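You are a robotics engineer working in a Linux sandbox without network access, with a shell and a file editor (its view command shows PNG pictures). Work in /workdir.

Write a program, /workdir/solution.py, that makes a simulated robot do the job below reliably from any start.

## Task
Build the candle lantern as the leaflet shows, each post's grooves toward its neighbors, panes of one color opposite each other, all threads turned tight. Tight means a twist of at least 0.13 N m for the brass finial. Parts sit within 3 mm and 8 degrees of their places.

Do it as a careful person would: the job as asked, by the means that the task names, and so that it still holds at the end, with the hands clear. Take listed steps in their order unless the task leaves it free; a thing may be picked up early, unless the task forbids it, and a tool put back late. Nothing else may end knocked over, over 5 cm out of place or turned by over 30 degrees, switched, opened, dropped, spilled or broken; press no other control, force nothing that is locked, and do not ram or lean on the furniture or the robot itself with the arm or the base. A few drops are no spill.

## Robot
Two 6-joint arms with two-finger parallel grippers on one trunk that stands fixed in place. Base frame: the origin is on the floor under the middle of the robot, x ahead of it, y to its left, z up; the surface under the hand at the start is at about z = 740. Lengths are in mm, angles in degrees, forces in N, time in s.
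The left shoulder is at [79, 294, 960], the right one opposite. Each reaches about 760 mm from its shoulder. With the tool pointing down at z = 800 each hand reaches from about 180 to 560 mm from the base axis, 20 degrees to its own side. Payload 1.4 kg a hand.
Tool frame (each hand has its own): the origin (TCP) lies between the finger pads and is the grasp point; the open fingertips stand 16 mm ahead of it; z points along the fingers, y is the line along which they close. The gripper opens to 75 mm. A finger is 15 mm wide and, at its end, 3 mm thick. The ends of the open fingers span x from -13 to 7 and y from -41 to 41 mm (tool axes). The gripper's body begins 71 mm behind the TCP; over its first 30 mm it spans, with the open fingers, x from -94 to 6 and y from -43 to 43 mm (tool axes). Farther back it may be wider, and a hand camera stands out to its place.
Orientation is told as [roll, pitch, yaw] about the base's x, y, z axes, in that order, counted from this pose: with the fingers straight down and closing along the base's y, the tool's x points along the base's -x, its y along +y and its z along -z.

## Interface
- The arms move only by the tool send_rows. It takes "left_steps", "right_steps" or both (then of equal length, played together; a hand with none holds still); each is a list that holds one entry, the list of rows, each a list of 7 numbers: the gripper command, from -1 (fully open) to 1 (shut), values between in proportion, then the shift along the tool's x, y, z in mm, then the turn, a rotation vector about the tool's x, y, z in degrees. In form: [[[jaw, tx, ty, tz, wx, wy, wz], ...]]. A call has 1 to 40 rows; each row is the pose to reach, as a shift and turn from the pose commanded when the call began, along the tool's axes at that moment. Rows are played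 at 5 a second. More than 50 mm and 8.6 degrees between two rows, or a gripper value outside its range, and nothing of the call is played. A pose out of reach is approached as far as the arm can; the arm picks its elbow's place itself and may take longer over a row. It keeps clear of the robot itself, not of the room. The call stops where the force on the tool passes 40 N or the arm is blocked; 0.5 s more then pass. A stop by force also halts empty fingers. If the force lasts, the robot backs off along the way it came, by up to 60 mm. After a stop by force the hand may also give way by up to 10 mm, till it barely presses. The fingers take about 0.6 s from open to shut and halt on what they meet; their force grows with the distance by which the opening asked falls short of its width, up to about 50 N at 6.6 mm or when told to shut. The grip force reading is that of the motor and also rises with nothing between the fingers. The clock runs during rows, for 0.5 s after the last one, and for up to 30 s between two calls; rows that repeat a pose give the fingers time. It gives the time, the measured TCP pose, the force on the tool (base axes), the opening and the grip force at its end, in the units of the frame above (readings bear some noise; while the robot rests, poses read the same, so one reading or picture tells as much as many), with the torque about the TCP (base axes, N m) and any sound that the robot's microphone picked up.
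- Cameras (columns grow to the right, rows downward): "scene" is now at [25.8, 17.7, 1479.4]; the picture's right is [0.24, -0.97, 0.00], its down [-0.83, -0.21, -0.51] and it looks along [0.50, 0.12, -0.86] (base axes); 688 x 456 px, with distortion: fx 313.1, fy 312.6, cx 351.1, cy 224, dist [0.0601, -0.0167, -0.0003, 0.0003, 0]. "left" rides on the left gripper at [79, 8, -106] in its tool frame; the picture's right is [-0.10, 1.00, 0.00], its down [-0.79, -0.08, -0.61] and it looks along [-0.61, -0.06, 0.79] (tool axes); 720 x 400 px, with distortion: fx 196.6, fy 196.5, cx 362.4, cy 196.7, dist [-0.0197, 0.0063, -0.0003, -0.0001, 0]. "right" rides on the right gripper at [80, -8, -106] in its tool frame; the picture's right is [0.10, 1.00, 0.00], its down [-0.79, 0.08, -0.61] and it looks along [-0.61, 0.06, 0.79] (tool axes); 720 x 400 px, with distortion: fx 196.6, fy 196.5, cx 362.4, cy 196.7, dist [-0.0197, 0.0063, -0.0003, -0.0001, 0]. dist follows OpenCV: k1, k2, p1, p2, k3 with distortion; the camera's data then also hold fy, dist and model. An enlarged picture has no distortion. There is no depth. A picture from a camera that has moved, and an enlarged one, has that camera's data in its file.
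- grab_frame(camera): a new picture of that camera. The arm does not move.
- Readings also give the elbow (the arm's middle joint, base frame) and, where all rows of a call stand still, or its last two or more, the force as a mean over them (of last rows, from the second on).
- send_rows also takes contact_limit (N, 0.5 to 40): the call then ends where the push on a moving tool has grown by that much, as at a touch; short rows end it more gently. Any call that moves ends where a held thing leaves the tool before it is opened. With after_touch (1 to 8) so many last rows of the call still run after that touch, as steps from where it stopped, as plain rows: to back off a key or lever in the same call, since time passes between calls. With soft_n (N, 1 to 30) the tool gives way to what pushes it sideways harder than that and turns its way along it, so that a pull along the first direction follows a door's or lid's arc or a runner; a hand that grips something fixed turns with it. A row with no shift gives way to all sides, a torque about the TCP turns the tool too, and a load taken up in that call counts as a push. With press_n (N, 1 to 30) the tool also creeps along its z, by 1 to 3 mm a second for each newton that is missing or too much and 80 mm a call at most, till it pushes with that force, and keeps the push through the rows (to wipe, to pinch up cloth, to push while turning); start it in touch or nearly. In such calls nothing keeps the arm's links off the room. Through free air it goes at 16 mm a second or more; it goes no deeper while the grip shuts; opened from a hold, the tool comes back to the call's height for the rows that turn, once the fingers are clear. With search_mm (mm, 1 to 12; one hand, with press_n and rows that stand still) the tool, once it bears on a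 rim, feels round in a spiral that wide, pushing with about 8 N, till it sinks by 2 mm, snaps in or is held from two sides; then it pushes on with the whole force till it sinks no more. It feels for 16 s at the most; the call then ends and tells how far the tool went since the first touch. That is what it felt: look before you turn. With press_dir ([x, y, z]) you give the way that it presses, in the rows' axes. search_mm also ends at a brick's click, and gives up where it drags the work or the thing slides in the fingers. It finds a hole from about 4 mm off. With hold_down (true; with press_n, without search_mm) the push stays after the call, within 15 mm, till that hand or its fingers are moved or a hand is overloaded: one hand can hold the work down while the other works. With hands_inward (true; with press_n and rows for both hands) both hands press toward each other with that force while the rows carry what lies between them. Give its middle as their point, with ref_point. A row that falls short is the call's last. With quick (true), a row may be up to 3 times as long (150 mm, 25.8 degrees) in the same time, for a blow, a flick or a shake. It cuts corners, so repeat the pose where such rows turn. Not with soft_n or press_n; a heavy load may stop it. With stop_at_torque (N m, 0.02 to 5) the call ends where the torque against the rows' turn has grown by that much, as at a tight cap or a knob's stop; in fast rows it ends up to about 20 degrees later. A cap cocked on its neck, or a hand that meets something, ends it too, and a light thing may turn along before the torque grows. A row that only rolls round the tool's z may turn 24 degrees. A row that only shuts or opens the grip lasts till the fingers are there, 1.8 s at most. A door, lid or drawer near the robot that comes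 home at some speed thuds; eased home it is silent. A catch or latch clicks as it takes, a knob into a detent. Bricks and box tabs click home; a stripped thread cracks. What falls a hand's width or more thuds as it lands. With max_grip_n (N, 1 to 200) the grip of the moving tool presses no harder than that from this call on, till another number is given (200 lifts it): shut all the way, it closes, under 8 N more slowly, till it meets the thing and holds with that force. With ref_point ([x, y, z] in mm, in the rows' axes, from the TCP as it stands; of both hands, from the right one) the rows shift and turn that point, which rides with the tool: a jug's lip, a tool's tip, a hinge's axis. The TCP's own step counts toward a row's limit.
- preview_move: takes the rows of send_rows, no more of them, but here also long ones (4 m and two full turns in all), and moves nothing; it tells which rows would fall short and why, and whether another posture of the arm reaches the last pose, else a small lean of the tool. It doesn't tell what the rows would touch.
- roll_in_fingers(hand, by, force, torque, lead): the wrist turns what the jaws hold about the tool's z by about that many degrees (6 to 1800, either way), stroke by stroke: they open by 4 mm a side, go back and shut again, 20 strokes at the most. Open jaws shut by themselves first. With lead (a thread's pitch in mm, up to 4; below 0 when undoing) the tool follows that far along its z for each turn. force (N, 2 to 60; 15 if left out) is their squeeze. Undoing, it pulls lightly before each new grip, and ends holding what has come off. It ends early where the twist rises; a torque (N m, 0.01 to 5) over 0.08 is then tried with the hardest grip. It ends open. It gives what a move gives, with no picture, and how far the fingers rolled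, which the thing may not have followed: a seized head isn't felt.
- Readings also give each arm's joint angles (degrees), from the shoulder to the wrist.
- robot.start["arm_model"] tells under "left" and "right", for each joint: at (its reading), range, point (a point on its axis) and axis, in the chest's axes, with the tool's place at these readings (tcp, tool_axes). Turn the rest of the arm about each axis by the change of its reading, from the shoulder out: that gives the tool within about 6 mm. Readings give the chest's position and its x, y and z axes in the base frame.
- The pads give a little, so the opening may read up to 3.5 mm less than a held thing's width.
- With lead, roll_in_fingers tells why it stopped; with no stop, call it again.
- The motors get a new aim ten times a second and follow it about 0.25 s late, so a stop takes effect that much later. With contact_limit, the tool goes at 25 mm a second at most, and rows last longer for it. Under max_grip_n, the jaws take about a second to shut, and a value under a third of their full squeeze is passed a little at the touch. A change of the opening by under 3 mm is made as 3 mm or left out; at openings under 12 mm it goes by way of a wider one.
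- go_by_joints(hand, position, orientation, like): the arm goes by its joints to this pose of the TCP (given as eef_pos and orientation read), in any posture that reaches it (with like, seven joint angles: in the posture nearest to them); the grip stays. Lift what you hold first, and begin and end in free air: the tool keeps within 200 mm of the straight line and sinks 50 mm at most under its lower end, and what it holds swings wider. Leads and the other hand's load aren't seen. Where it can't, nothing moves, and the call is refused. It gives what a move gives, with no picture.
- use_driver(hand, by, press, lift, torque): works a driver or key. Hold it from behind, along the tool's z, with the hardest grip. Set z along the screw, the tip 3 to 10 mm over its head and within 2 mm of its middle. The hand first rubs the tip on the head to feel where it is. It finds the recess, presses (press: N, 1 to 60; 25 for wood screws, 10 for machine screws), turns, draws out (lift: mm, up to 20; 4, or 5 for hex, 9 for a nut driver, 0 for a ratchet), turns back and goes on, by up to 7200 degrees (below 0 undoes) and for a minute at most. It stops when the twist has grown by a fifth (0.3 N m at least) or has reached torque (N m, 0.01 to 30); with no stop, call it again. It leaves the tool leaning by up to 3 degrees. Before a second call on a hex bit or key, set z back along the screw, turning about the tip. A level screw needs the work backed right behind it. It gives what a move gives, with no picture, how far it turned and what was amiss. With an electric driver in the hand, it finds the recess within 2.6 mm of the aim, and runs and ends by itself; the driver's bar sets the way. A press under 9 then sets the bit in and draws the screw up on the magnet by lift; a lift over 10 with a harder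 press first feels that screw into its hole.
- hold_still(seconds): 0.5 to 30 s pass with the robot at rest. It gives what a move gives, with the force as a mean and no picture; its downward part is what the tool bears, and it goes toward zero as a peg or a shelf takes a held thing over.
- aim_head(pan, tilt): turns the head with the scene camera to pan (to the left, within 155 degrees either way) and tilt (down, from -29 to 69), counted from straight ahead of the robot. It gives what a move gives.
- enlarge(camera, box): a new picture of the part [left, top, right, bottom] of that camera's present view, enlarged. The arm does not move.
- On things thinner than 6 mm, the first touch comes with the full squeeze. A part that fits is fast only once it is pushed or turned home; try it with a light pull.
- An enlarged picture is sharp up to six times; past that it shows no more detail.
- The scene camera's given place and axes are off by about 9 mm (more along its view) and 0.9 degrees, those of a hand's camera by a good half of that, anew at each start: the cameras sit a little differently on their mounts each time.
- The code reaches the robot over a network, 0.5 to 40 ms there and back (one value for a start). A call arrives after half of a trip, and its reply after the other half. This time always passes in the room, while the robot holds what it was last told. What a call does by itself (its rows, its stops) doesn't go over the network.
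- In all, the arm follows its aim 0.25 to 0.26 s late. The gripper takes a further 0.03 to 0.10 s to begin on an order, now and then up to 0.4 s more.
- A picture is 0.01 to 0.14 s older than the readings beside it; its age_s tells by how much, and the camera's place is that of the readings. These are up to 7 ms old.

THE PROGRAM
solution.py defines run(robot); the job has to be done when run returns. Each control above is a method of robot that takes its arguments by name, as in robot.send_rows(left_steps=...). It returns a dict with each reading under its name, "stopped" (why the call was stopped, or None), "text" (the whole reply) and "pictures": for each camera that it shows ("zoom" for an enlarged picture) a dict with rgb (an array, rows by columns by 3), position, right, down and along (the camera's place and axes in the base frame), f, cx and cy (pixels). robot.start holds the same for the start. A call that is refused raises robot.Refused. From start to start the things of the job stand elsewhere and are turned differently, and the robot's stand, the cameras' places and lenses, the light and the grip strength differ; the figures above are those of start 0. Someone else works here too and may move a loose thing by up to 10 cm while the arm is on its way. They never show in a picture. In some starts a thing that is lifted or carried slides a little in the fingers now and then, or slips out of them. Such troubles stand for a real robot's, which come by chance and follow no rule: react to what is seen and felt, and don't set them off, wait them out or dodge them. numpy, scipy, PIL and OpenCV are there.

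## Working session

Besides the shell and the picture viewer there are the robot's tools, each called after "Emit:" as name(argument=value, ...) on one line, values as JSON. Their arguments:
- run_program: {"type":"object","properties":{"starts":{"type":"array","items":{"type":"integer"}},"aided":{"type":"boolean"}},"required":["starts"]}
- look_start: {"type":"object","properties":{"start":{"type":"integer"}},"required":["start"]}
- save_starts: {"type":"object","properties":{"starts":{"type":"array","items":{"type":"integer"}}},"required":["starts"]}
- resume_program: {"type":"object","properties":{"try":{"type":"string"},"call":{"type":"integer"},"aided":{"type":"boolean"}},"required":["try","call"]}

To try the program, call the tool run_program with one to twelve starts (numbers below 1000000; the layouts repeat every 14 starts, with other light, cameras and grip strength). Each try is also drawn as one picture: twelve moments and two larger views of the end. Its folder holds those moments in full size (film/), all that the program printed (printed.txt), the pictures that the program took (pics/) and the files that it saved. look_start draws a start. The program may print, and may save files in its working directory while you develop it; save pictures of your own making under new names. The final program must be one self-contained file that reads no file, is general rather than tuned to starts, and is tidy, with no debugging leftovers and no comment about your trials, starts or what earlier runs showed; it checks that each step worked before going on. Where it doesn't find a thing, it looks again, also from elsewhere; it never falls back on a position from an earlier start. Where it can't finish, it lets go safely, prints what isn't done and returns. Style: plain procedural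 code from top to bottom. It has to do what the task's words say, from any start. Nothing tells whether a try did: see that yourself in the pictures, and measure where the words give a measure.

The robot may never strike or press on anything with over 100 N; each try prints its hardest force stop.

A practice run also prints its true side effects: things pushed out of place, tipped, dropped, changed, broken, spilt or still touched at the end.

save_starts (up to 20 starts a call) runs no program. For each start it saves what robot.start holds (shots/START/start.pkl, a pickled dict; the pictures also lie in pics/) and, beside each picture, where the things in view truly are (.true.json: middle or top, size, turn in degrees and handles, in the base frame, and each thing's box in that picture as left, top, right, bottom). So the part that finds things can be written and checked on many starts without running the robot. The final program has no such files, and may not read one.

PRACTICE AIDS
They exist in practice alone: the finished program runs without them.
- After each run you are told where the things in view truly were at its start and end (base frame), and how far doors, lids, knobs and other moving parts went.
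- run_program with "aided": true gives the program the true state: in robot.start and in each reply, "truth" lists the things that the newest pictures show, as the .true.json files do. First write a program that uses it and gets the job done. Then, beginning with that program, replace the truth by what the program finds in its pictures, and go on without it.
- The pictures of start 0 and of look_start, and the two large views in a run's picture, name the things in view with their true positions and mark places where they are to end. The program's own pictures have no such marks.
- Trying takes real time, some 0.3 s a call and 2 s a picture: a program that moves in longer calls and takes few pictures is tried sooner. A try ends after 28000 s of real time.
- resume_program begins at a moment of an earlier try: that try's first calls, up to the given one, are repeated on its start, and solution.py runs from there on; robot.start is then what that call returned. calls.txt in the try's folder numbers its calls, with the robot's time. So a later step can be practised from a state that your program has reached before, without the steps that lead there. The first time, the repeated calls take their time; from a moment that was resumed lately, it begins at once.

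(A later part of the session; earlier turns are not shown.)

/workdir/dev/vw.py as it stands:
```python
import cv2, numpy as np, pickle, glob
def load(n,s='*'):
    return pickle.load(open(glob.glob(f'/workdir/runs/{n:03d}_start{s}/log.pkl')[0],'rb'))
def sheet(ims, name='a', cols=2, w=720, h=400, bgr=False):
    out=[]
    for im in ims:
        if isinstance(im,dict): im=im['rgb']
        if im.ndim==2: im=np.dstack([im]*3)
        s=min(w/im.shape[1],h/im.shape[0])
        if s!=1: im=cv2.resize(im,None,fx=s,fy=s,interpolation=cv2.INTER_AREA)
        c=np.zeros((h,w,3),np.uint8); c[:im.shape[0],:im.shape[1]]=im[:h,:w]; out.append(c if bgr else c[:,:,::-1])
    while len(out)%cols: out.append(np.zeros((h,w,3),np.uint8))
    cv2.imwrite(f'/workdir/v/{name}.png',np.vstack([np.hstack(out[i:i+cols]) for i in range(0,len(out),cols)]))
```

```bash
cd /workdir/src; cat p7_plan.py p8_act.py
```

```text
# ---------------------------------------------------------------- planning a grip

def pinches(points, yaws, tilts, low):
    """Poses of the tool in a body's frame that pinch it at these points, with the fingertips no lower than low."""
    grasps = []
    for point in points:
        for tilt in tilts:
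            slant = np.radians(abs(tilt))
            depth = np.clip(16 - (point[2] - low - 5.5 * np.sin(slant)) / np.cos(slant), 3, 14)
            grasps.append(tool(point, np.asarray(yaws, float), tilt) @ pose((0, 0, -depth)))
    return np.concatenate(grasps)


def four_ways(grasps):
    return np.concatenate([upright(yaw=yaw) @ grasps for yaw in range(0, 360, 90)])


def handling(grasps, width, opening, force, tilt):
    return Record(grasps=grasps, width=width, opening=opening, force=force, tilt=tilt)


ALL_ROUND = np.arange(0, 360, 15.)
HANDLING = {
    'base': handling(four_ways(pinches([(ROD_PITCH, ROD_PITCH, 118)], (135, -45), range(-20, 50, 10), 0)), 4.5, 30, 200, 15),
    'rack': handling(pinches([(x, y, 21) for x in (-46, 0, 46) for y in SLOTS], (0, 180), (*range(-10, 55, 10), 55), 11), 24, 38, 200, 30),
    'cup': handling(pinches([(0, 0, 13)], ALL_ROUND, range(0, 55, 5), 6.5), 49.6, 64, 20, 20),
    'candle': handling(pinches([(0, 0, 54)], ALL_ROUND, range(0, 65, 10), 0), 40, 56, 20, 20),
    'post': handling(pinches([(0, 0, POST_HEIGHT - 13)], (0, 90, 180, 270), range(-15, 70, 5), 0), 20, 34, 35, 20),
    'frame': handling(four_ways(pinches([(x, 54, 7) for x in (-15, 0, 15)], (0, 180), range(-10, 55, 10), 2), ), 32, 48, 45, 10),
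    'finial': handling(pinches([(0, 0, 7.5)], ALL_ROUND, range(0, 55, 5), 2), 21.4, 38, 20, 15),
}
for kind in PANES:
    HANDLING[kind] = handling(pinches([(x, 0, PANE_HEIGHT - 12) for x in (-18, 0, 18)], (0, 180), range(-30, 65, 5), 0), 5, 24, 35, 15)


def targets(parent, poses, entry=0., costs=0., direct=False):
    """Poses in a parent, one of which a body is to take.

    It has to be lowered the last entry mm. Direct: it is not carried there, but lifted by entry and moved straight.
    """
    poses = np.reshape(poses, (-1, 4, 4))
    return Record(parent=parent, poses=poses, entry=entry, costs=np.zeros(len(poses)) + costs, direct=direct)


def in_room(parent, local):
    return local if parent is None else where(parent) @ local


def holder_of(body):
    return next((hand for hand in SIDE if load_of(hand) is body), None)


def grasp_of(hand):
    return inverse(where(load_of(hand))) @ hand_pose(hand)


def hover_height(body, T, parent):
    """How far over the grasp T the open hand is clear of a body and of what it stands in."""
    top = corners_of(family(lineage(parent)[-1]))[:, 2].max() if parent else TABLE
    own = body.shape.box[:, 2].max()
    return np.maximum(top - T[..., 2, 3], own - HANDLING[body.kind].grasps[:, 2, 3].min()) + 30


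def approach_height(body, T, grasp, parent):
    """How far over its place T a carried body, and the open hand after it, are clear of all that belongs to the parent."""
    top = corners_of(family(lineage(parent)[-1]))[:, 2].max() if parent else TABLE
    return np.maximum(top - T[..., 2, 3] + 14, hover_height(body, T @ grasp, parent))


def lift_height(body):
    """How far a body has to rise until it is free."""
    if body.parent is world.bodies['base']:
        return ENTRY[body.kind] + 12
    return 36.


ENTRY = {'cup': BASE_TOP - RECESS_FLOOR, 'candle': 18 - CUP_FLOOR, 'post': ROD_TOP - POCKET_FLOOR, 'pink pane': PANE_HEIGHT,
         'teal pane': PANE_HEIGHT, 'frame': ROD_TOP - POCKET_FLOOR - POST_HEIGHT, 'finial': 4.5}


def column(T, height):
    """Poses from T up to this height above it."""
    return raised(T[..., None, :, :], np.asarray(height, float)[..., None] * np.array([0, .1, .25, .45, .7, 1]))


def strain(hand, paths):
    """A cost for paths that come near the arm's limits, infinite beyond them."""
    least = slack(hand, joints_for(hand, paths)).min(-1)
    return np.where(least > 4, (np.maximum(24 - least, 0) / 12) ** 2, np.inf)


def choose(body, goal, hands=SIDE):
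    """The best hand, grasp and target for a body; None if there is no way."""
    held, how, start = holder_of(body), HANDLING[body.kind], where(body)
    ends, best = in_room(goal.parent, goal.poses), None
    for hand in [held] if held else hands:
        grasps = grasp_of(hand)[None] if held else how.grasps
        hover = hover_height(body, start @ grasps, None if held else body.parent)
        picks = column(start @ grasps, hover if goal.direct else np.maximum(hover, lift_height(body)))
        costs = np.abs(np.degrees(np.arccos(np.clip(-grasps[:, 2, 2], -1, 1))) - how.tilt) / 40 + (0 if held else strain(hand, picks))
        usable = np.isfinite(costs)
        grasps, picks, costs = grasps[usable], picks[usable], costs[usable]
        drops = ends @ grasps[:, None]
        drops = column(drops, hover_height(body, drops, goal.parent) if goal.direct else approach_height(body, ends, grasps[:, None], goal.parent))
        if goal.direct:
            ways = start @ from_six(to_six(inverse(start) @ ends)[:, None] * np.linspace(0, 1, 7)[:, None])
            drops = np.concatenate([drops, raised(ways, goal.entry) @ grasps[:, None, None]], 2)
        costs = costs[:, None] + strain(hand, drops) + goal.costs
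        mover, known = hand_bulk(hand, how.opening), {}
        before, after = surroundings(hand, [body], []), surroundings(hand, family(body), [])

        def tightness(path, around):
            key = (path[[0, -1]].round(2) + 0.).tobytes()
            if key not in known:
                gap = clearance(hand, joints_for(hand, path), mover, around, 12).min()
                known[key] = (12 - gap) ** 2 / 40 if gap > 1 else np.inf
            return known[key]

        for g, k in zip(*np.unravel_index(np.argsort(costs, axis=None), costs.shape)):
            limit = best.cost if best else np.inf
            if costs[g, k] >= limit or len(known) > 900:
                break
            cost = costs[g, k] + (0 if held else tightness(picks[g], before))
            cost += tightness(drops[g, k], after) if cost < limit else 0
            if cost < limit:
                best = Record(hand=hand, grasp=grasps[g], target=goal.poses[k], cost=cost)
    return best


# ---------------------------------------------------------------- taking and placing

ROUND = ('cup', 'candle', 'finial')
SLIDE = np.array([3, .5, 3, 1, 3, 1])


def leeway(body, unsure):
    """How far a body may lie from where the model has it."""
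    turn = 1e-3 if body.kind in ROUND else 1.5
    if body.parent is None:
        return on_table(3, turn)
    if body.parent.kind == 'rack':
        return np.array([1, .3, 1e-3, 1.5, .1, .2])
    return on_table(1, 2 * turn, 3, 1) if unsure else on_table(.3, turn, .3, .2)


def look(hand, subject):
    """Fits the hands, the load and a thing on the table to new pictures of all cameras that face them."""
    arm, load = world.arms[hand], load_of(hand)
    settle(hand)
    check_hold(hand)
    held, root = family(arm.body)[1:], subject and lineage(subject)[-1]
    fixed = family(root) if root else []
    points = corners_of(held + fixed)
    hands = [h for h in SIDE if h == hand or in_view(h, hand_pose(h), points).mean() > .3]
    pictures = [snap(h, points, 16) for h in hands] + [snap('scene', points, 6)]
    freedom = {**{h + ' hand': np.repeat((1, .25), 3) for h in hands}, **{b.name: leeway(b, b is subject) for b in fixed}}
    if load:
        freedom[arm.grip.name] = SLIDE
    before = {name: world.bodies[name].local for name in freedom}
    for doubt in (1, 2.5, 4):
        if root and doubt > 1:
            search(pictures, fixed, root, leeway(root, True) * doubt, 5, 400)
        if load:
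            fit(pictures, fixed, freedom, (6, 4))
            search(pictures, held, arm.grip, SLIDE * doubt * .7, 5, 400)
        result = fit(pictures, fixed + held, freedom, (6, 4, 3, 2, 1.5, 1.2))
        missing = [b for b in (load, root, subject) if b and (result.share[b.name] < .5 if result.count[b.name] >= 12 else b is not root or b is subject)]
        if not missing:
            for h in hands:
                errors = world.arms[h].errors
                errors.root = hand_pose(h) @ inverse(before[h + ' hand']) @ errors.root
            return pictures
        for name, local in before.items():
            world.bodies[name].local = local
    raise Trouble('the %s is not where it was' % missing[0].name)


def watch(hand, points, across, postures):
    """Brings this hand's camera to where it sees points at the other hand's work, looking along across if it can.

    It keeps clear of the other arm in these postures. Where it finds no such place, it stays where it is.
    """
    middle = points.mean(0)
    T, joints = random_hand_poses(hand, middle + (-200, -260, 0), middle + (200, 260, 200), 30000)
    eyes = (T @ world.bodies[hand].local)[:, :3, 3]
    sights = (middle - eyes) / length(middle - eyes)[:, None]
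    costs = (1 - np.abs(sights @ across)) + np.abs(length(middle - eyes) - 230) / 400 + np.maximum(20 - slack(hand, joints), 0) / 50
    costs[~in_view(hand, T, points).all(-1)] = np.inf
    best = np.argsort(costs)[:min(np.isfinite(costs).sum(), 300)]
    mover, around = loaded_bulk(hand), surroundings(hand, postures=postures)
    best = best[in_sight(eyes[best], points, around, 120).all(-1)]
    for i in best[clearance(hand, joints[best], mover, around, 45) > 40][:3]:
        if try_travel(hand, joints[i], 30):
            settle(hand)
            return


def check_hold(hand):
    """Notices a load that has left the fingers."""
    load = load_of(hand)
    if load and world.arms[hand].opening < HANDLING[load.kind].width - 4.2:
        load.parent, load.local = None, NOWHERE
        raise Trouble('the %s slipped out of the fingers' % load.name)


def feel_way(hand, T, step, limit):
    """Moves the tool straight to T, or until something is in the way. Gives the distance that is left."""
    left = length(hand_pose(hand)[:3, 3] - T[:3, 3])
    while glide(hand, T, step, contact_limit=limit):
        check_hold(hand)
        before, left = left, length(hand_pose(hand)[:3, 3] - T[:3, 3])
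        if before - left < 3 or left < 5:
            return left
    return 0.


def slide_to(hand, T, step=15.):
    stopped = glide(hand, T, step)
    check_hold(hand)
    if stopped:
        raise Trouble('the %s arm was stopped: %s' % (hand, stopped))


def reach_down(hand, body, T, hover):
    """Lowers the open fingers from this height over the grasp T to either side of a body."""
    slide_to(hand, raised(T, hover - 5))
    if feel_way(hand, raised(T, 5), 5, 6) > 3 or feel_way(hand, T, 1.5, 4) > 3.5:
        raise Trouble('something is in the way of the fingers at the %s' % body.name)


def pinch(hand, body, force):
    set_jaws(hand, 0, 1, max_grip_n=force)
    rest()
    if not -4.2 < world.arms[hand].opening - HANDLING[body.kind].width < 2.5:
        raise Trouble('the fingers did not get the %s' % body.name)


def take(body, plan):
    """Grips a body. Gives the height to which it has to be lifted."""
    hand, how = plan.hand, HANDLING[body.kind]
    arm, hover = world.arms[hand], hover_height(body, where(body) @ plan.grasp, body.parent)
    park(OTHER[hand])
    set_jaws(hand, how.opening)
    travel(hand, joints_for(hand, raised(where(body) @ plan.grasp, hover)))
    pictures = look(hand, body)
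    if body.kind == 'post' and face_grooves(pictures, body):
        raise Trouble('the %s faces another way' % body.name)
    reach_down(hand, body, where(body) @ plan.grasp, hover)
    pinch(hand, body, how.force)
    height = max(lift_height(body), hover)
    arm.grip.local = pose()
    attach(body, arm.grip)
    return height


def let_go(hand, parent):
    """Opens the fingers and lifts them clear of what they held."""
    body = load_of(hand)
    set_jaws(hand, HANDLING[body.kind].opening, 2)
    attach(body, parent)
    if parent is None:
        body.local = upright((*spot(body)[:2], TABLE), yaw_of(where(body)))
    slide_to(hand, raised(aim_of(hand), hover_height(body, hand_pose(hand), parent)), 10)


def miss_of(body, parent, target):
    """How far a body lies from its target: shift and turn in the target's frame."""
    miss = inverse(in_room(parent, target)) @ where(body)
    return to_six(miss @ upright(yaw=-yaw_of(miss)) if body.kind in ROUND else miss)


def set_in(hand, goal, target):
    """Lines the load up over its place, feels it in and lowers it all the way."""
    body = load_of(hand)

    def over(height):
        return raised(in_room(goal.parent, target), height) @ grasp_of(hand)

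    hover = approach_height(body, in_room(goal.parent, target), grasp_of(hand), goal.parent)
    travel(hand, joints_for(hand, over(hover)))
    if goal.entry:
        mouth = apply(raised(in_room(goal.parent, target), goal.entry - 25), prism(body.shape.box[:4, :2] * .5, 0, 60))
        watch(OTHER[hand], mouth, over(0)[:3, 1], joints_for(hand, over(np.linspace(0, hover, 4))))
    look(hand, goal.parent)
    if hover > goal.entry + 40:
        slide_to(hand, over(hover - 4), 5)
        feel_way(hand, over(goal.entry + 14), 8, 6)
        look(hand, goal.parent)
    for attempt in range(8 if goal.entry else 0):
        line_up(hand, goal, target, over)
        aside = pose(np.append(world.random.normal(0, .25 * min(attempt, 4), 2), 0))
        feel_way(hand, aside @ over(goal.entry + 2.5), 3, 3)
        feel_way(hand, aside @ over(max(goal.entry - 8, -1)), 1.5, 3)
        look(hand, goal.parent)
        if miss_of(body, goal.parent, target)[2] < goal.entry - 2.2:
            break
        slide_to(hand, raised(aim_of(hand), 6), 5)
    else:
        if goal.entry:
            raise Trouble('the %s does not go in' % body.name)
    seat(hand, over)


def line_up(hand, goal, target, over):
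    """Brings the load to just above its place, until the pictures show it in line."""
    body = load_of(hand)
    for _ in range(4):
        slide_to(hand, over(max(miss_of(body, goal.parent, target)[2] - 1, goal.entry + 5)), 5)
        feel_way(hand, over(goal.entry + 5), 4, 4)
        look(hand, goal.parent)
        if length(miss_of(body, goal.parent, target)[:2]) < 1:
            break


def seat(hand, over):
    """Lowers the load until it stands."""
    if hand_pose(hand)[2, 3] > over(9)[2, 3] and feel_way(hand, over(7), 5, 8) > 5:
        raise Trouble('the %s sticks' % load_of(hand).name)
    feel_way(hand, over(-2), 1.5, 4)


def shift_directly(hand, goal, target):
    """Lifts the load a little, if at all, and moves it straight to its place."""
    start, grasp = where(load_of(hand)), grasp_of(hand)
    end = in_room(goal.parent, target)
    way = np.concatenate([between(start, raised(start, goal.entry), 3), raised(between(start, end, 8, 5), goal.entry)])
    stopped = play(hand, joints_for(hand, way @ grasp))
    check_hold(hand)
    if stopped:
        raise Trouble('the %s arm was stopped: %s' % (hand, stopped))
    if goal.entry:
        look(hand, goal.parent)
        seat(hand, lambda height: raised(in_room(goal.parent, target), height) @ grasp_of(hand))


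def carry(body, goal, plan):
    """Takes a body, unless it is in a hand already, brings it to its target and looks at the result."""
    hand = plan.hand
    height = 0 if holder_of(body) else take(body, plan)
    if goal.direct:
        shift_directly(hand, goal, plan.target)
    else:
        slide_to(hand, raised(aim_of(hand), height), 6)
        set_in(hand, goal, plan.target)
    let_go(hand, goal.parent)
    look(hand, body)


def back_out(hand):
    """Lifts the hand straight up until it and its load are free, as far as the arm reaches."""
    if hand_pose(hand)[2, 3] > TABLE + 290:
        return
    joints = joints_for(hand, raised(hand_pose(hand), np.arange(6, 190, 6.)))
    joints = joints[:np.append(slack(hand, joints) < 1, True).argmax()]
    if len(joints) > 6:
        joints = joints[:7 + clearance(hand, joints[6:], loaded_bulk(hand), surroundings(hand), 14).argmax()]
    if len(joints):
        play(hand, joints, contact_limit=15)


def regroup():
    """After trouble: frees empty fingers, lifts the hands and looks over the table again."""
    for hand, arm in world.arms.items():
        try:
            check_hold(hand)
        except Trouble as trouble:
            print(trouble)
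        if not load_of(hand) and arm.jaw > .99:
            set_jaws(hand, min(arm.opening + 16, 75), 2)
        back_out(hand)
    resurvey()


def persist(step, *arguments):
    """Repeats a step until it has nothing left to do. A step gives True when it has acted."""
    troubles, troubled = 0, False
    for _ in range(40):
        try:
            if troubled:
                regroup()
            troubled = False
            if not step(*arguments):
                return
        except Trouble as trouble:
            troubles, troubled = troubles + 1, True
            if troubles > 9:
                raise
            print('Trying again:', trouble)
    raise Trouble('the step does not come to an end')
```

```bash
cd /workdir/src; cat p8z_turn.py p9_job.py x_dev.py; cat mk.sh rs.sh ed.py
```

```text
# ---------------------------------------------------------------- screwing a finial down

TIGHT, STROKE_STEP = .2, 7.5


def plan_strokes(finial):
    """The hand, the grasp and the angle for the longest strokes round a finial on its rod."""
    yaws, options = np.arange(360, -360, -STROKE_STEP), []
    for hand in SIDE:
        mover, around = hand_bulk(hand, HANDLING['finial'].opening), surroundings(hand, [finial], [])
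        for tilt in (0, 10, 20, 30):
            grasps = pinches([(0, 0, 7)], yaws, [tilt], 2.5)
            T = pose(spot(finial)) @ grasps
            free = (slack(hand, joints_for(hand, T)) > 7) & (slack(hand, joints_for(hand, raised(T, 50))) > 3)
            free[free] = clearance(hand, joints_for(hand, T[free]), mover, around, 10) > 1
            run = max(np.split(np.arange(len(yaws)), np.flatnonzero(~free)), key=len)[1:30]
            if len(run) > 8:
                options.append(Record(hand=hand, grasps=grasps[run], angle=(len(run) - 1) * STROKE_STEP, merit=len(run) - tilt / 10))
    if not options:
        raise Trouble('there is no room to turn the %s' % finial.name)
    return max(options, key=lambda option: option.merit)


def turn_about(hand, centre, angle, step, **options):
    """Turns the hand about the upright line through centre, clockwise from above."""
    count = max(int(np.ceil(abs(angle) / step)), 1)
    turns = pose(centre) @ upright(yaw=-angle * np.arange(1, count + 1) / count) @ pose(-centre)
    stopped = play(hand, joints_for(hand, turns @ aim_of(hand)), **options)
    if stopped and 'torque' not in stopped:
        raise Trouble('the %s arm was stopped: %s' % (hand, stopped))
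    return stopped


def felt_twist(hand, count):
    """The mean of the last and some more readings of the torque about the vertical."""
    readings = [world.reply[hand + '_ft_torque'][2]]
    for _ in range(count - 1):
        rest()
        readings.append(world.reply[hand + '_ft_torque'][2])
    return np.mean(readings)


def snug_up(hand, centre, angle):
    """Turns on in small steps until the twist is well over what is asked. Gives the highest twist that was felt."""
    most = 0.
    for _ in range(int(angle / 4)):
        turn_about(hand, centre, 4, 2)
        most = max(most, felt_twist(hand, 2))
        if most > TIGHT + .05:
            break
    return most


def screw_down(finial):
    """Turns a finial stroke by stroke until it is tight. The grip is so light that it slips before the thread suffers."""
    plan, how = plan_strokes(finial), HANDLING['finial']
    hand, force = plan.hand, 30.

    def start():
        return pose(spot(finial)) @ plan.grasps[0]

    def turned():
        return (30 - yaw_of(aim_of(hand) @ inverse(start()))) % 360 - 30

    park(OTHER[hand])
    set_jaws(hand, how.opening)
    travel(hand, joints_for(hand, raised(start(), 50)))
    watch(OTHER[hand], corners_of([finial]), start()[:3, 1], joints_for(hand, pose(spot(finial)) @ plan.grasps[::3]))
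    look(hand, finial)
    reach_down(hand, finial, start(), 50)
    for stroke in range(int(4300 / plan.angle)):
        look(hand, finial)
        slide_to(hand, start())
        pinch(hand, finial, force)
        twist, overdue = 0, stroke * plan.angle > 2900
        if overdue or turn_about(hand, spot(finial), plan.angle, STROKE_STEP, stop_at_torque=.14):
            twist = snug_up(hand, spot(finial), min(plan.angle - turned(), 64))
        set_jaws(hand, how.opening)
        if twist > .1:
            finial.tight = twist - max(felt_twist(hand, 5), 0) > TIGHT
            force = min(force * 1.12, 44)
        if finial.tight:
            break
        turn_about(hand, spot(finial), -turned(), 3 * STROKE_STEP, quick=True)
    slide_to(hand, raised(aim_of(hand), 50), 10)
    look(hand, finial)
    if not finial.tight:
        raise Trouble('the %s does not become tight' % finial.name)


# ---------------------------------------------------------------- the job

QUARTERS = upright(yaw=np.arange(0., 360, 90))
ANY_TURN = upright(yaw=ALL_ROUND)
CUP_SEAT = pose((0, 0, RECESS_FLOOR))
CANDLE_SEAT = raised(CUP_SEAT, CUP_FLOOR)
POST_SEATS = QUARTERS @ pose((-ROD_PITCH, -ROD_PITCH, POCKET_FLOOR))
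PANE_SEATS = QUARTERS @ pose((0, ROD_PITCH, BASE_TOP))
FRAME_SEAT = pose((0, 0, POCKET_FLOOR + POST_HEIGHT))
FINIAL_SEATS = raised(POST_SEATS, ROD_TOP - POCKET_FLOOR - ENTRY['finial'])
SITE_MIDDLE = np.array([335., 0, TABLE])
TWINS = {'post': QUARTERS[:1], 'frame': QUARTERS, 'pink pane': QUARTERS[::2], 'teal pane': QUARTERS[::2],
         'cup': ANY_TURN, 'candle': ANY_TURN, 'finial': ANY_TURN}


def need(body):
    if not found(body):
        raise Trouble('the %s is not in sight' % body.name)
    return body


def move_best(bodies, goal):
    """Carries the one of these bodies to the goal for which that is easiest. Gives whether there was a way."""
    bodies = [b for b in bodies if holder_of(b)] or [b for b in bodies if found(b)]
    plans = [(choose(body, goal), body) for body in bodies]
    plans = [(plan, body) for plan, body in plans if plan]
    if plans:
        plan, body = min(plans, key=lambda pair: pair[0].cost)
        carry(body, goal, plan)
    return bool(plans)


def footprint(body, T):
    outline = line_points(rim(body.shape.box[:4, :2], 0), 12)[0]
    return apply(T, np.vstack([outline, outline * .5]))


def set_aside(body, keep_free):
    """Puts a body down on a free part of the table within easy reach."""
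    places = WORK_AREA[(room_on_table(WORK_AREA) > body.shape.radius + 25) & (np.abs(distance_to_arms(WORK_AREA) - 370) < 130)]
    places = places[(np.abs(places - keep_free)[:, :2].max(1) > 115 + body.shape.radius) & (np.abs(places[:, 1]) < 470) & (places[:, 0] > 230)]
    room = floor_points([body]).query(places[:, :2])[0] - body.shape.radius
    costs = length(places - spot(body)) / 300 + np.maximum(70 - room, 0) / 20 + (np.abs(places[:, 1]) < 130) * (places[:, 0] > keep_free[0])
    best = np.argsort(np.where(room > 12, costs, np.inf))[:160:20]
    best = best[room[best] > 12]
    turns = upright(yaw=yaw_of(where(body)) + ALL_ROUND[::2])
    goal = targets(None, pose(places[best])[:, None] @ turns, costs=np.repeat(costs[best], len(turns)))
    if not move_best([body], goal):
        raise Trouble('there is no way to set the %s aside' % body.name)


def choose_site():
    """A place for the base that both arms reach well and where few things have to make room."""
    base = world.bodies['base']
    sites = SITE_MIDDLE + np.stack(np.meshgrid(np.arange(-35, 90, 10), np.arange(-80, 81, 10), 0), -1).reshape(-1, 3)
    costs = (length(sites - SITE_MIDDLE) / 70) ** 2 + 100. * (room_on_table(footprint(base, pose(sites))).min(-1) < 12)
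    for body in things():
        if body.parent is None and found(body) and body is not base:
            gap = site_gap(body, sites)
            if body.kind in ROUND + ('frame',):
                costs += 1.5 * (gap < 30)
            else:
                costs += 100. * (gap < 15) + (np.maximum(110 - gap, 0) / 50) ** 2
    return sites[costs.argmin()]


def site_gap(body, sites):
    return np.abs(footprint(body, where(body)) - sites[..., None, :])[..., :2].max(-1).min(-1) - 70


def stand_base():
    """Brings the base to where both arms reach it, square to the robot."""
    base = need(world.bodies['base'])
    held = [load_of(hand) for hand in SIDE if load_of(hand)]
    if not held and length(spot(base) - world.site) < 25 and abs(wrap(yaw_of(where(base)), 90)) < 7:
        return False
    in_the_way = [b for b in things(*ROUND, 'frame') if found(b) and b.parent is None and site_gap(b, world.site) < 25]
    first = (held + in_the_way + [base])[0]
    if first is not base:
        set_aside(first, world.site)
    elif not move_best([base], targets(None, pose(world.site) @ QUARTERS)):
        raise Trouble('there is no way to move the base')
    return True


def in_lantern(*kinds):
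    return [b for b in things(*kinds) if b.parent is world.bodies['base']]


def seated(body, seat):
    miss = miss_of(body, world.bodies['base'], seat @ TWINS[body.kind][np.abs(wrap(yaw_of(inverse(seat @ TWINS[body.kind]) @ body.local))).argmin()])
    sunk = 8 * (body.kind == 'finial')
    return length(miss[:2]) < 2.6 and -2.2 - sunk < miss[2] < 2.2 and length(miss[3:5]) < 5 and abs(miss[5]) < 6


def vacant(seats, parts):
    return np.array([seat for seat in seats if all(length(b.local[:2, 3] - seat[:2, 3]) > 30 for b in parts)]).reshape(-1, 4, 4)


def fit_parts(kind, seats):
    """Sets the next part of this kind into one of the seats."""
    base = need(world.bodies['base'])
    right = [b for b in in_lantern(kind) if any(seated(b, seat) for seat in seats)]
    if len(right) == len(things(kind)):
        return False
    wrong = [b for b in in_lantern(kind) if not any(b is r for r in right)]
    loose = wrong or [b for b in things(kind) if b.parent is not base]
    goal = targets(base, vacant(seats, right)[:, None] @ TWINS[kind], ENTRY[kind])
    if not move_best(loose, goal):
        bring_nearer(need(max(loose, key=found)))
    return True


def bring_nearer(body):
    if body.parent is world.bodies['rack']:
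        drag_rack()
    elif body.kind in ROUND + ('frame',):
        set_aside(body, spot(world.bodies['base']))
    else:
        raise Trouble('there is no way to reach the %s' % body.name)


def fit_posts():
    """Puts the next post on a rod, or turns one that is on its rod until its grooves face its neighbours."""
    base, posts = need(world.bodies['base']), in_lantern('post')
    for post in posts:
        seat = POST_SEATS[length(POST_SEATS[:, :2, 3] - post.local[:2, 3]).argmin()]
        if not seated(post, seat):
            left = wrap(yaw_of(seat) - yaw_of(post.local))
            turns = [0] if abs(left) < 135 else [0, 90, -90]
            goal = targets(base, seat @ upright(yaw=np.array(turns, float)), 8, 2. * np.sign(np.abs(turns)), True)
            if not move_best([post], goal):
                raise Trouble('there is no way to turn the %s' % post.name)
            return True
    if len(posts) == 4:
        return False
    seats = vacant(POST_SEATS, posts)
    goal = targets(base, seats[:, None] @ QUARTERS, ENTRY['post'], np.tile((0, 3, 4, 3), len(seats)))
    if not move_best([b for b in things('post') if b.parent is not base], goal):
        raise Trouble('there is no way to bring a post')
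    return True


def fit_panes(kind):
    """Panes of one colour go opposite each other."""
    sides = PANE_SEATS
    for pane in in_lantern(*PANES)[:1]:
        side = length(PANE_SEATS[:, :2, 3] - pane.local[:2, 3]).argmin()
        sides = PANE_SEATS[(side + (pane.kind != kind)) % 2::2]
    return fit_parts(kind, sides)


def rack_goal(ends, costs):
    """Those of the poses to which the rack can be dragged straight without touching anything."""
    rack = world.bodies['rack']
    ways = where(rack) @ from_six(to_six(inverse(where(rack)) @ ends)[:, None] * np.linspace(.2, 1, 5)[:, None])
    points = footprint(rack, ways)
    gaps = floor_points([rack]).query(points[..., :2], distance_upper_bound=50)[0].min(-1)
    free = (gaps > np.linspace(4, 14, 5)).all(-1) & (room_on_table(points).min((1, 2)) > 5)
    best = np.argsort(np.where(free, costs, np.inf))[:min(free.sum(), 40)]
    return targets(None, ends[best], 0, costs[best], True)


def drag_rack():
    """Drags the rack just so far that its panes are within reach."""
    rack = world.bodies['rack']
    if world.rack_home is None:
        world.rack_home = where(rack)
    moves = world.random.uniform(-1, 1, (3000, 3)) * (300, 300, 65) * world.random.uniform(.15, 1, (3000, 1))
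    ends = upright(spot(rack) + moves * (1, 1, 0), yaw_of(where(rack)) + moves[:, 2])
    costs, tilts = length(moves * (1, 1, 2)) / 100, np.array([0, 15, 30, 40, 50])
    grasps = pinches([(0, 0, PANE_HEIGHT - 12)], (0, 180), tilts, 0)
    for pane in family(rack)[1:]:
        picks = ends[:, None] @ pane.local @ grasps
        picks = np.stack([picks, raised(picks, 45)], -3)
        costs += np.min([(strain(hand, picks) + np.repeat(tilts, 2) / 100).min(-1) for hand in SIDE], 0) / 2
    if not move_best([rack], rack_goal(ends[np.isfinite(costs)], costs[np.isfinite(costs)])):
        raise Trouble('there is no way to draw the rack nearer')


def return_rack():
    if world.rack_home is None:
        return False
    rack = need(world.bodies['rack'])
    miss = miss_of(rack, None, world.rack_home)
    if length(miss[:2]) < 32 and abs(miss[5]) < 16 and not holder_of(rack):
        return False
    moves = world.random.uniform(-1, 1, (200, 3)) * (16, 16, 9)
    if not move_best([rack], rack_goal(world.rack_home @ upright(moves * (1, 1, 0), moves[:, 2]), length(moves) / 30)):
        raise Trouble('there is no way to push the rack back')
    return True


def tighten_finials():
    loose = [finial for finial in in_lantern('finial') if not finial.tight]
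    if loose:
        screw_down(loose[0])
    return bool(loose)


def prepare():
    first_survey()
    world.rack_home = None
    for hand in SIDE:
        calibrate(hand)
    resurvey()
    world.site = choose_site()


STEPS = [('stand the base within reach', stand_base),
         ('set the cup into the recess', fit_parts, 'cup', CUP_SEAT[None]),
         ('stand the candle in the cup', fit_parts, 'candle', CANDLE_SEAT[None]),
         ('slide the posts onto the rods', fit_posts),
         ('slide in the pink panes', fit_panes, 'pink pane'),
         ('slide in the teal panes', fit_panes, 'teal pane'),
         ('put the rack back', return_rack),
         ('lay on the top frame', fit_parts, 'frame', FRAME_SEAT[None]),
         ('put on the finials', fit_parts, 'finial', FINIAL_SEATS),
         ('turn the finials tight', tighten_finials)]


def clear_hands():
    """Puts down what the hands still hold and swings them aside."""
    for hand in SIDE:
        for action in (back_out, put_down, park):
            try:
                action(hand)
            except Trouble as trouble:
                print('The %s hand:' % hand, trouble)


def put_down(hand):
    if load_of(hand):
        set_aside(load_of(hand), spot(world.bodies['base']))


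def run(robot):
    begin(robot)
    undone = [text for text, *_ in STEPS]
    try:
        prepare()
        for _, step, *arguments in STEPS:
            persist(step, *arguments)
            undone.pop(0)
    except Trouble as trouble:
        print('Giving up: %s. Not done: %s.' % (trouble, '; '.join(undone)))
    clear_hands()


# ---- dev hooks
import pickle, time, os
cv2.setNumThreads(1)
np.set_printoptions(precision=1, suppress=True, linewidth=200)
LOG = []; STATES = {}; DEV = Record(calls=0, t0=time.time(), pics=[], out=None)
def say(*a):
    if DEV.out: DEV.out.write('%4d %4.0fs ' % (DEV.calls, world.reply['clock']) + ' '.join(map(str, a)) + '\n'); DEV.out.flush()
def state():
    return pickle.dumps(dict(bodies={n: (b.kind, b.local, b.parent and b.parent.name, {k: v for k, v in vars(b).items() if k not in ('name', 'kind', 'local', 'parent', 'shape')}) for n, b in world.bodies.items()},
        arms={h: {k: (vars(v) if k == 'errors' else v) for k, v in vars(a).items() if k not in ('body', 'grip')} for h, a in world.arms.items()},
        lenses={c: vars(l) for c, l in world.lenses.items()}, reply={a: v for a, v in world.reply.items() if a not in ('pictures', 'text', 'truth')},
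        rest={k: v for k, v in vars(world).items() if k not in ('bodies', 'arms', 'lenses', 'reply', 'robot', 'last', 'note', 'truth')}))
def restore(s):
    s = pickle.loads(s); world.bodies = {}; vars(world).update(s['rest']); world.reply = s['reply']; world.lenses = {c: Record(**l) for c, l in s['lenses'].items()}
    for n, (k, T, p, x) in s['bodies'].items(): vars(add_body(n, k, T)).update(x)
    for n, (k, T, p, x) in s['bodies'].items(): world.bodies[n].parent = p and world.bodies[p]
    world.arms = {h: Record(**dict(a, errors=Record(**a['errors'])), body=world.bodies[h + ' hand'], grip=world.bodies[h + ' grip']) for h, a in s['arms'].items()}
    note_readings()
_command = command
def command(name, **k):
    r = _command(name, **k); DEV.calls += 1
    if DEV.calls > getattr(DEV, 'last_call', 1e9): raise KeyError('enough')
    if 'truth' in r: world.truth = r['truth']
    if name == 'enlarge':
        p = r['pictures']['zoom']; DEV.pics.append(dict({a: p[a] for a in ('f', 'cx', 'cy', 'position', 'right', 'down', 'along')}, cam=k['camera'], rgb=cv2.imencode('.jpg', p['rgb'], [1, 93])[1]))
    else:
        snd = [l for l in r['text'].splitlines() if not l.startswith(('left_', 'right_', 'clock', 'chest', 'head', 'stopped')) and 'joints allow' not in l]
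        if r['stopped'] or snd: say('   STOP', (r['stopped'] or '').split('(')[0][8:] + 'touch' if 'as was asked' in (r['stopped'] or '') else r['stopped'], snd or '', *[world.arms[h].force for h in SIDE if h + '_steps' in k])
    return r
def traced(name, before=None, after=None, keep=False):
    f = globals()[name]
    def g(*a, **k):
        if before: say(name, *before(*a, **k))
        st, n, calls = keep and state(), len(DEV.pics), DEV.calls
        try:
            r = f(*a, **k)
            if after: say('  ' + name, *after(r, *a, **k))
            return r
        except Trouble as t:
            say('  ' + name, 'TROUBLE', t); raise
        finally:
            if keep: LOG.append(dict(f=name, call=calls, args=[getattr(x, 'name', x if isinstance(x, str) else None) for x in a], state=st, pics=DEV.pics[n:], after=state()))
    globals()[name] = g
def dev_look(r, hand, subject):
    res = DEV.fit; arm = world.arms[hand]; load = load_of(hand); o = [hand[0], 'n%d' % len(r)]
    for b in {id(x): x for x in (load, subject and lineage(subject)[-1], subject) if x}.values(): o.append('%s %.2f/%d' % (b.name, res.share[b.name], res.count[b.name]))
    o += ['drift %.1f/%.1f' % tuple(length(to_six(inverse(tool_at0(hand)) @ hand_pose(hand)).reshape(2, 3))), 'off %.1f' % length(read_pose(hand)[:3, 3] - arm.aim[:3, 3])]
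    if load: o += ['slide', to_six(arm.grip.local)]
    if load and getattr(DEV, 'goal', None): o += ['miss', miss_of(load, DEV.goal[0].parent, DEV.goal[1])]
    elif subject: o += ['at', to_six(subject.local)]
    return o
_fit = fit
def fit(*a, **k):
    DEV.fit = _fit(*a, **k); return DEV.fit
def tool_at0(hand): return arm_errors(hand, world.arms[hand].errors.values).root @ chain(hand, world.arms[hand].joints)[0]
def dev_carry(body, goal, plan):
    DEV.goal = (goal, plan.target); STATES[DEV.calls] = state()
    return body.name, plan.hand, 'tilt %.0f cost %.1f' % (np.degrees(np.arccos(np.clip(-plan.grasp[2, 2], -1, 1))), plan.cost), 'to', to_six(plan.target), 'real %d' % (time.time() - DEV.t0)
def dev_start():
    DEV.out = open('trace.txt', 'w')
    traced('look', None, dev_look, True); traced('carry', dev_carry); traced('regroup', lambda: ())
    traced('find', None, lambda r, p, b: (b.name, spot(b), '%.2f' % DEV.fit.overall)); traced('watch', None, lambda r, h, p, a, q: (h, 'dist %.0f along %.2f' % (length(spot(world.bodies[h]) - p.mean(0)), abs(a @ (spot(world.bodies[h]) - p.mean(0))) / length(spot(world.bodies[h]) - p.mean(0))))); traced('resurvey', None, None, True)
    traced('feel_way', None, lambda r, h, T, s, l: ('left %.1f' % r, world.arms[h].force)); traced('take', None, lambda r, b, p: ('width', world.arms[p.hand].opening))
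    traced('calibrate', None, lambda r, h: (world.arms[h].errors.values,)); traced('travel'); traced('felt_twist', None, lambda r, h, n: ('%.2f' % r, 'grip', world.reply[h + '_finger_force'])); traced('screw_down', lambda f: (f.name, STATES.__setitem__(DEV.calls, state()) or '')); traced('seek_from_above', lambda l, p: ([b.name for b in l],))
    traced('persist', lambda step, *a: (step.__name__, STATES.__setitem__(DEV.calls, state()) or ''))
    for n, a in globals().get('MORE', {}).items(): traced(n, *a)
def dump():
    STATES[DEV.calls] = state()
    pickle.dump(dict(log=LOG, states=STATES), open('log.pkl', 'wb')); import resource; say('END real %d cpu %d MB %d' % (time.time() - DEV.t0, time.process_time(), resource.getrusage(0).ru_maxrss // 1024))
_astray = astray
def astray(hand, aim):
    r = _astray(hand, aim)
    if r: say('   ASTRAY', to_six(inverse(aim) @ read_pose(hand)), solve_joints(hand, aim), world.arms[hand].readings, [l for l in world.reply['text'].splitlines() if not l.startswith(('left_', 'right_', 'clock', 'chest', 'head'))])
    return r
_run = run
def run(robot):
    dev_start()
    try: _run(robot)
    except Exception as e:
        import traceback; say('CRASH', traceback.format_exc()); print('CRASH', repr(e)[:200])
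    finally: dump()
def from_truth(t):
    g = lambda n: [x for x in t if n in x['name']]
    at = lambda x, z=0: upright([x['centre'][0], x['centre'][1], TABLE + z], x['yaw'])
    for n in ('base', 'frame', 'cup', 'pillar'):
        for x in g(n): add_body(n.replace('pillar', 'candle'), n.replace('pillar', 'candle'), at(x))
    for i, x in enumerate(g('finial')): add_body('finial %d' % i, 'finial', at(x))
    for n, par, z in (('grooved', 'holder', 12), ('pane', 'rack', 8)):
        if not g(n): continue
        p = add_body(par, par, upright([*np.mean([x['centre'] for x in g(n)], 0)[:2], TABLE], g(n)[0]['yaw']))
        for i, x in enumerate(g(n)):
            k = 'post' if n == 'grooved' else x['name']
            b = add_body('%s %d' % (k, i), k, at(x, z)); attach(b, p)
            if z == 8: y = min(SLOTS, key=lambda y: abs(y - b.local[1, 3])); b.local = pose((0, y, 8), about([1, 0, 0], -2.2 * np.sign(b.local[1, 3] - y)))
def draw(picture, bodies=None, scale=1, pixels=4):
    im = cv2.resize(np.clip(picture.rgb, 0, 255).astype(np.uint8), None, fx=scale, fy=scale, interpolation=cv2.INTER_CUBIC); faces = blockers(picture)
    for b in bodies or things():
        seen, n = edges_in(picture, b, faces, pixels)
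        for x, y in np.round((project(picture, seen) + .5) * scale - .5).astype(int): im[y, x] = (0, 255, 255) if 'teal' not in b.kind else (255, 0, 0)
    return im
cd /workdir/src; cat p[0-9]*.py x_dev.py $1 > ../solution.py; python3 -m py_compile ../solution.py
# rs.sh run start call [exp.py] : build a solution.py that resumes from a logged state
cat > /tmp/e_resume.py <<P
def begin(robot):
    d = pickle.load(open('/workdir/runs/$(printf %03d $1)_start$2/log.pkl', 'rb')); world.robot = robot; restore(d['states'][$3]); DEV.calls = $3
def prepare(): pass
P
[ -n "$4" ] && cat $4 >> /tmp/e_resume.py
sh mk.sh /tmp/e_resume.py
def sub(f,a,b):
    f='/workdir/src/'+f; s=open(f).read(); assert a in s,(f,a); open(f,'w').write(s.replace(a,b,1))
def redef(f,name,text):
    import re
    f='/workdir/src/'+f; s=open(f).read(); m=re.search(r'^def %s\(.*?(?=^\S|\Z)'%name,s,re.S|re.M) 
    m=re.search(r'^def %s\(.*?\n(?=\n\n\S|\n*\Z)'%name,s,re.S|re.M); assert m,name
    open(f,'w').write(s[:m.start()]+text.strip('\n')+'\n'+s[m.end():])
```

```bash
cd /workdir/runs; for d in 02[4-6]_start*; do echo "== $d: $(grep -c ' carry ' $d/trace.txt) carries"; grep -n "left the tool\|slipped" $d/trace.txt | grep STOP | cut -c1-90; awk '/ carry /&&!/TROUBLE/{n++; c=$0} /left the tool/{print "   carry#" n, substr(c,1,60)}' $d/trace.txt; done; cat ../src/t_p.py ../src/t_v.py ../src/fake.py
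```

```text
== 024_start42: 0 carries
== 025_start56: 0 carries
== 025_start57: 0 carries
== 025_start58: 8 carries
== 025_start59: 0 carries
== 025_start60: 0 carries
== 025_start61: 0 carries
== 025_start62: 0 carries
== 025_start63: 0 carries
== 025_start64: 0 carries
== 025_start65: 0 carries
== 025_start66: 21 carries
== 025_start67: 0 carries
== 026_start56: 18 carries
== 026_start57: 21 carries
== 026_start58: 26 carries
64: 217  258s    STOP stopped in row 8 (left hand): the held thing left the tool; the comm
312: 820 1014s    STOP stopped in row 8 (right hand): the held thing left the tool; the co
   carry#4  205  240s carry candle left tilt 40 cost 2.4 to [ 0.  0. 19
   carry#18  807  988s carry finial 0 right tilt 15 cost 1.7 to [ 50.  -
== 026_start59: 22 carries
== 026_start60: 14 carries
42: 149  189s    STOP stopped in row 6 (left hand): the held thing left the tool; the comm
88: 267  324s    STOP stopped in row 4 (right hand): the held thing left the tool; the com
124: 351  426s    STOP stopped in row 20 (right hand): the held thing left the tool; the c
   carry#3  138  174s carry cup left tilt 25 cost 2.3 to [  0.   0.  16
   carry#6  254  303s carry post 2 right tilt 30 cost 0.3 to [-50. -50.
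   carry#7  305  360s carry post 1 right tilt 30 cost 0.3 to [ 50. -50.
== 026_start61: 5 carries
62: 192  248s    STOP stopped in row 6 (right hand): the held thing left the tool; the com
   carry#4  180  222s carry cup right tilt 25 cost 4.3 to [  0.   0.  1
== 026_start62: 28 carries
99: 282  353s    STOP stopped in row 6 (left hand): the held thing left the tool; the comm
   carry#6  269  330s carry post 0 left tilt 35 cost 0.4 to [ 50. -50. 
== 026_start63: 20 carries
== 026_start64: 17 carries
61: 193  254s    STOP stopped in row 6 (left hand): the held thing left the tool; the comm
192: 512  667s    STOP stopped in row 20 (left hand): the held thing left the tool; the co
   carry#4  180  233s carry candle left tilt 30 cost 0.3 to [ 0.  0. 19
   carry#13  500  648s carry pane 1 left tilt 35 cost 1.5 to [ 50.  -0. 
== 026_start65: 24 carries
== 026_start67: 22 carries
== 026_start68: 27 carries
# show logged looks: t_p.py run start call [call...]
from fake import *
exec(lib())
def pics_of(e):
    return [as_picture(p['cam'], dict(p, rgb=cv2.imdecode(p['rgb'],1))) for p in e['pics']]
if __name__=='__main__':
    ims=[]
    for a in sys.argv[1:]:
        run,S,c=map(int,a.split(':'))
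        d=pickle.load(open(f'/workdir/runs/{run:03d}_start{S}/log.pkl','rb'))
        e=min([e for e in d['log'] if e['f']=='look'],key=lambda e:abs(e['call']+3-c)); restore(e['after'])
        for p in pics_of(e): ims.append(draw(p,[b for b in things() if found(b)]))
    sheet(ims,'p',2)
from fake import *
import re
exec(lib())
def parts(h,q):
    T,P=chain(h,q); return T,P
def seg(a,b,c,d):
    s=np.linspace(0,1,40)[:,None]; return length((a+(b-a)*s)[:,None]-(c+(d-c)*s)).min()
seen=set()
for S in (60,65,67,62,57,68):
    d=pickle.load(open(f'/workdir/runs/026_start{S}/log.pkl','rb'))
    L=open(f'/workdir/runs/026_start{S}/trace.txt').read().splitlines()
    for l in L:
        m=re.match(r' *(\d+) .*ASTRAY \[.*?\] \[(.*?)\] \[(.*?)\] \[.(left|right) hand out.*meet the other',l)
        if not m: continue
        c=int(m[1]); h=m[4]; q=np.array(m[3].split(),float); o=OTHER[h]
        e=[e for e in d['log'] if e['call']<=c][-1]; restore(e['after'] if e['f']=='look' else e['state']); qo=world.arms[o].readings
        key=(S,h,tuple((q/4).round()))
        if key in seen or e['f']!='look': continue
        seen.add(key)
        T,P=chain(h,q); U,Q=chain(o,qo); A=apply(T,hand_shape(SIDE[h],40).skin); B=apply(U,hand_shape(SIDE[o],40).skin)
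        dd,ii=cKDTree(B).query(A); k=dd.argmin()
        N=['up','fore','wr','hand']; p=list(P)+[T[:3,3]]; r=list(Q)+[U[:3,3]]
        ds=sorted((round(seg(p[i],p[i+1],r[j],r[j+1])),N[i],N[j]) for i in range(4) for j in range(4))[:3]
        hb=[(round(cKDTree(X).query(np.linspace(w[i],w[i+1],30))[0].min()),n+N[i]) for X,w,n in ((A,r,'hand-'),(B,p,'ohand-')) for i in range(3)]
        print(S,c,h,'hand-hand %.0f'%dd[k],hand_shape(SIDE[h],40).skin[k],hand_shape(SIDE[o],40).skin[ii[k]],ds,sorted(hb)[:2])
import pickle, json, glob
def lib(extra=''):
    src = ''.join(open(f).read() for f in sorted(glob.glob('/workdir/src/p[0-9]*.py'))) + open('/workdir/src/x_dev.py').read() + extra
    open('/tmp/lib.py', 'w').write(src); return compile(src, '/tmp/lib.py', 'exec')
class Fake:
    "kinematic stand-in for the robot"
    class Refused(Exception): pass
    def __init__(s, n, g):
        s.g = g; s.start = pickle.load(open(f'/workdir/shots/{n}/start.pkl', 'rb')); s.r = {k: v for k, v in s.start.items() if k != 'pictures'}
        s.start['truth'] = json.load(open(f'/workdir/shots/{n}/pics/000_scene.true.json'))['things']; s.rows = 0
    def send_rows(s, **k):
        g = s.g; np = g['np']
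        for h in ('left', 'right'):
            if h + '_steps' in k:
                rows = np.array(k[h + '_steps'][0]); s.rows += len(rows); P = g['from_six'](np.vstack([np.zeros(6), rows[:, 1:]])); d = g['to_six'](g['inverse'](P[:-1]) @ P[1:])
                m = 3 if k.get('quick') else 1
                assert g['length'](d[:, :3]).max() < 50 * m and g['length'](d[:, 3:]).max() < 8.6 * m
                T = g['world'].arms[h].aim @ P[-1]
                s.r[h + '_eef_pos'] = T[:3, 3].tolist(); s.r[h + '_orientation'] = g['Rotation'].from_matrix(T[:3, :3] @ g['FINGERS_DOWN']).as_euler('xyz', degrees=True).tolist()
                s.r[h + '_grip_width'] = (1 - rows[-1, 0]) * 37.5 if rows[-1, 0] < 1 else getattr(s, 'grip', 0); s.r['clock'] += .5 + .2 * len(rows)
        return dict(s.r, stopped=None)
import sys; sys.path.insert(0, '/workdir/dev')
from vw import sheet
import cv2, numpy as np
np.set_printoptions(precision=2, suppress=True, linewidth=170)
def load(run, start):
    d = pickle.load(open(f'/workdir/runs/{run:03d}_start{start}/log.pkl', 'rb'))
    for p in d['log']: p['rgb'] = cv2.imdecode(p['rgb'], 1)
    return d
class Rec:
    def __init__(s, d): s.start = d['start']
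class Crop:
    "serves scene enlargements from logged 6x tiles"
    class Refused(Exception): pass
    def __init__(s, d, g):
        s.g = g; L = d['log']; s.T = [p for p in L if p['tag'] == 'tile']; s.r = dict(L[0]['r']); s.start = dict(d['start'], **s.r); s.full = L[0]; s.n = 0
        s.truth = max([p['truth'] for p in L[:25]], key=len)
    def aim_head(s, **k): return s.r
    hold_still = aim_head
    def enlarge(s, camera, box):
        s.n += 1; lens = s.g['world'].lenses[camera]; u = (np.reshape(box, (2, 2)) - lens.centre) / lens.f; u = np.array([[u[i, 0], u[j, 1]] for i in (0, 1) for j in (0, 1)])
        u = u / (1 + lens.k1 * (u ** 2).sum(1, keepdims=True) * .9); lo, hi = u.min(0), u.max(0); f = min(np.array([688, 452]) / (hi - lo)); c = np.array([344, 226]) - (lo + hi) / 2 * f
        im = np.zeros((452, 688, 3), np.uint8)
        for t in [s.full] + s.T:
            k = f / t['f']; src = cv2.GaussianBlur(t['rgb'], (0, 0), .35 / k) if k < .7 else t['rgb']
            cv2.warpAffine(src, np.array([[k, 0, c[0] - k * t['cx']], [0, k, c[1] - k * t['cy']]]), (688, 452), im, borderMode=cv2.BORDER_TRANSPARENT)
        return dict(pictures=dict(zoom=dict(s.full, rgb=im, f=f, cx=c[0], cy=c[1])))
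```

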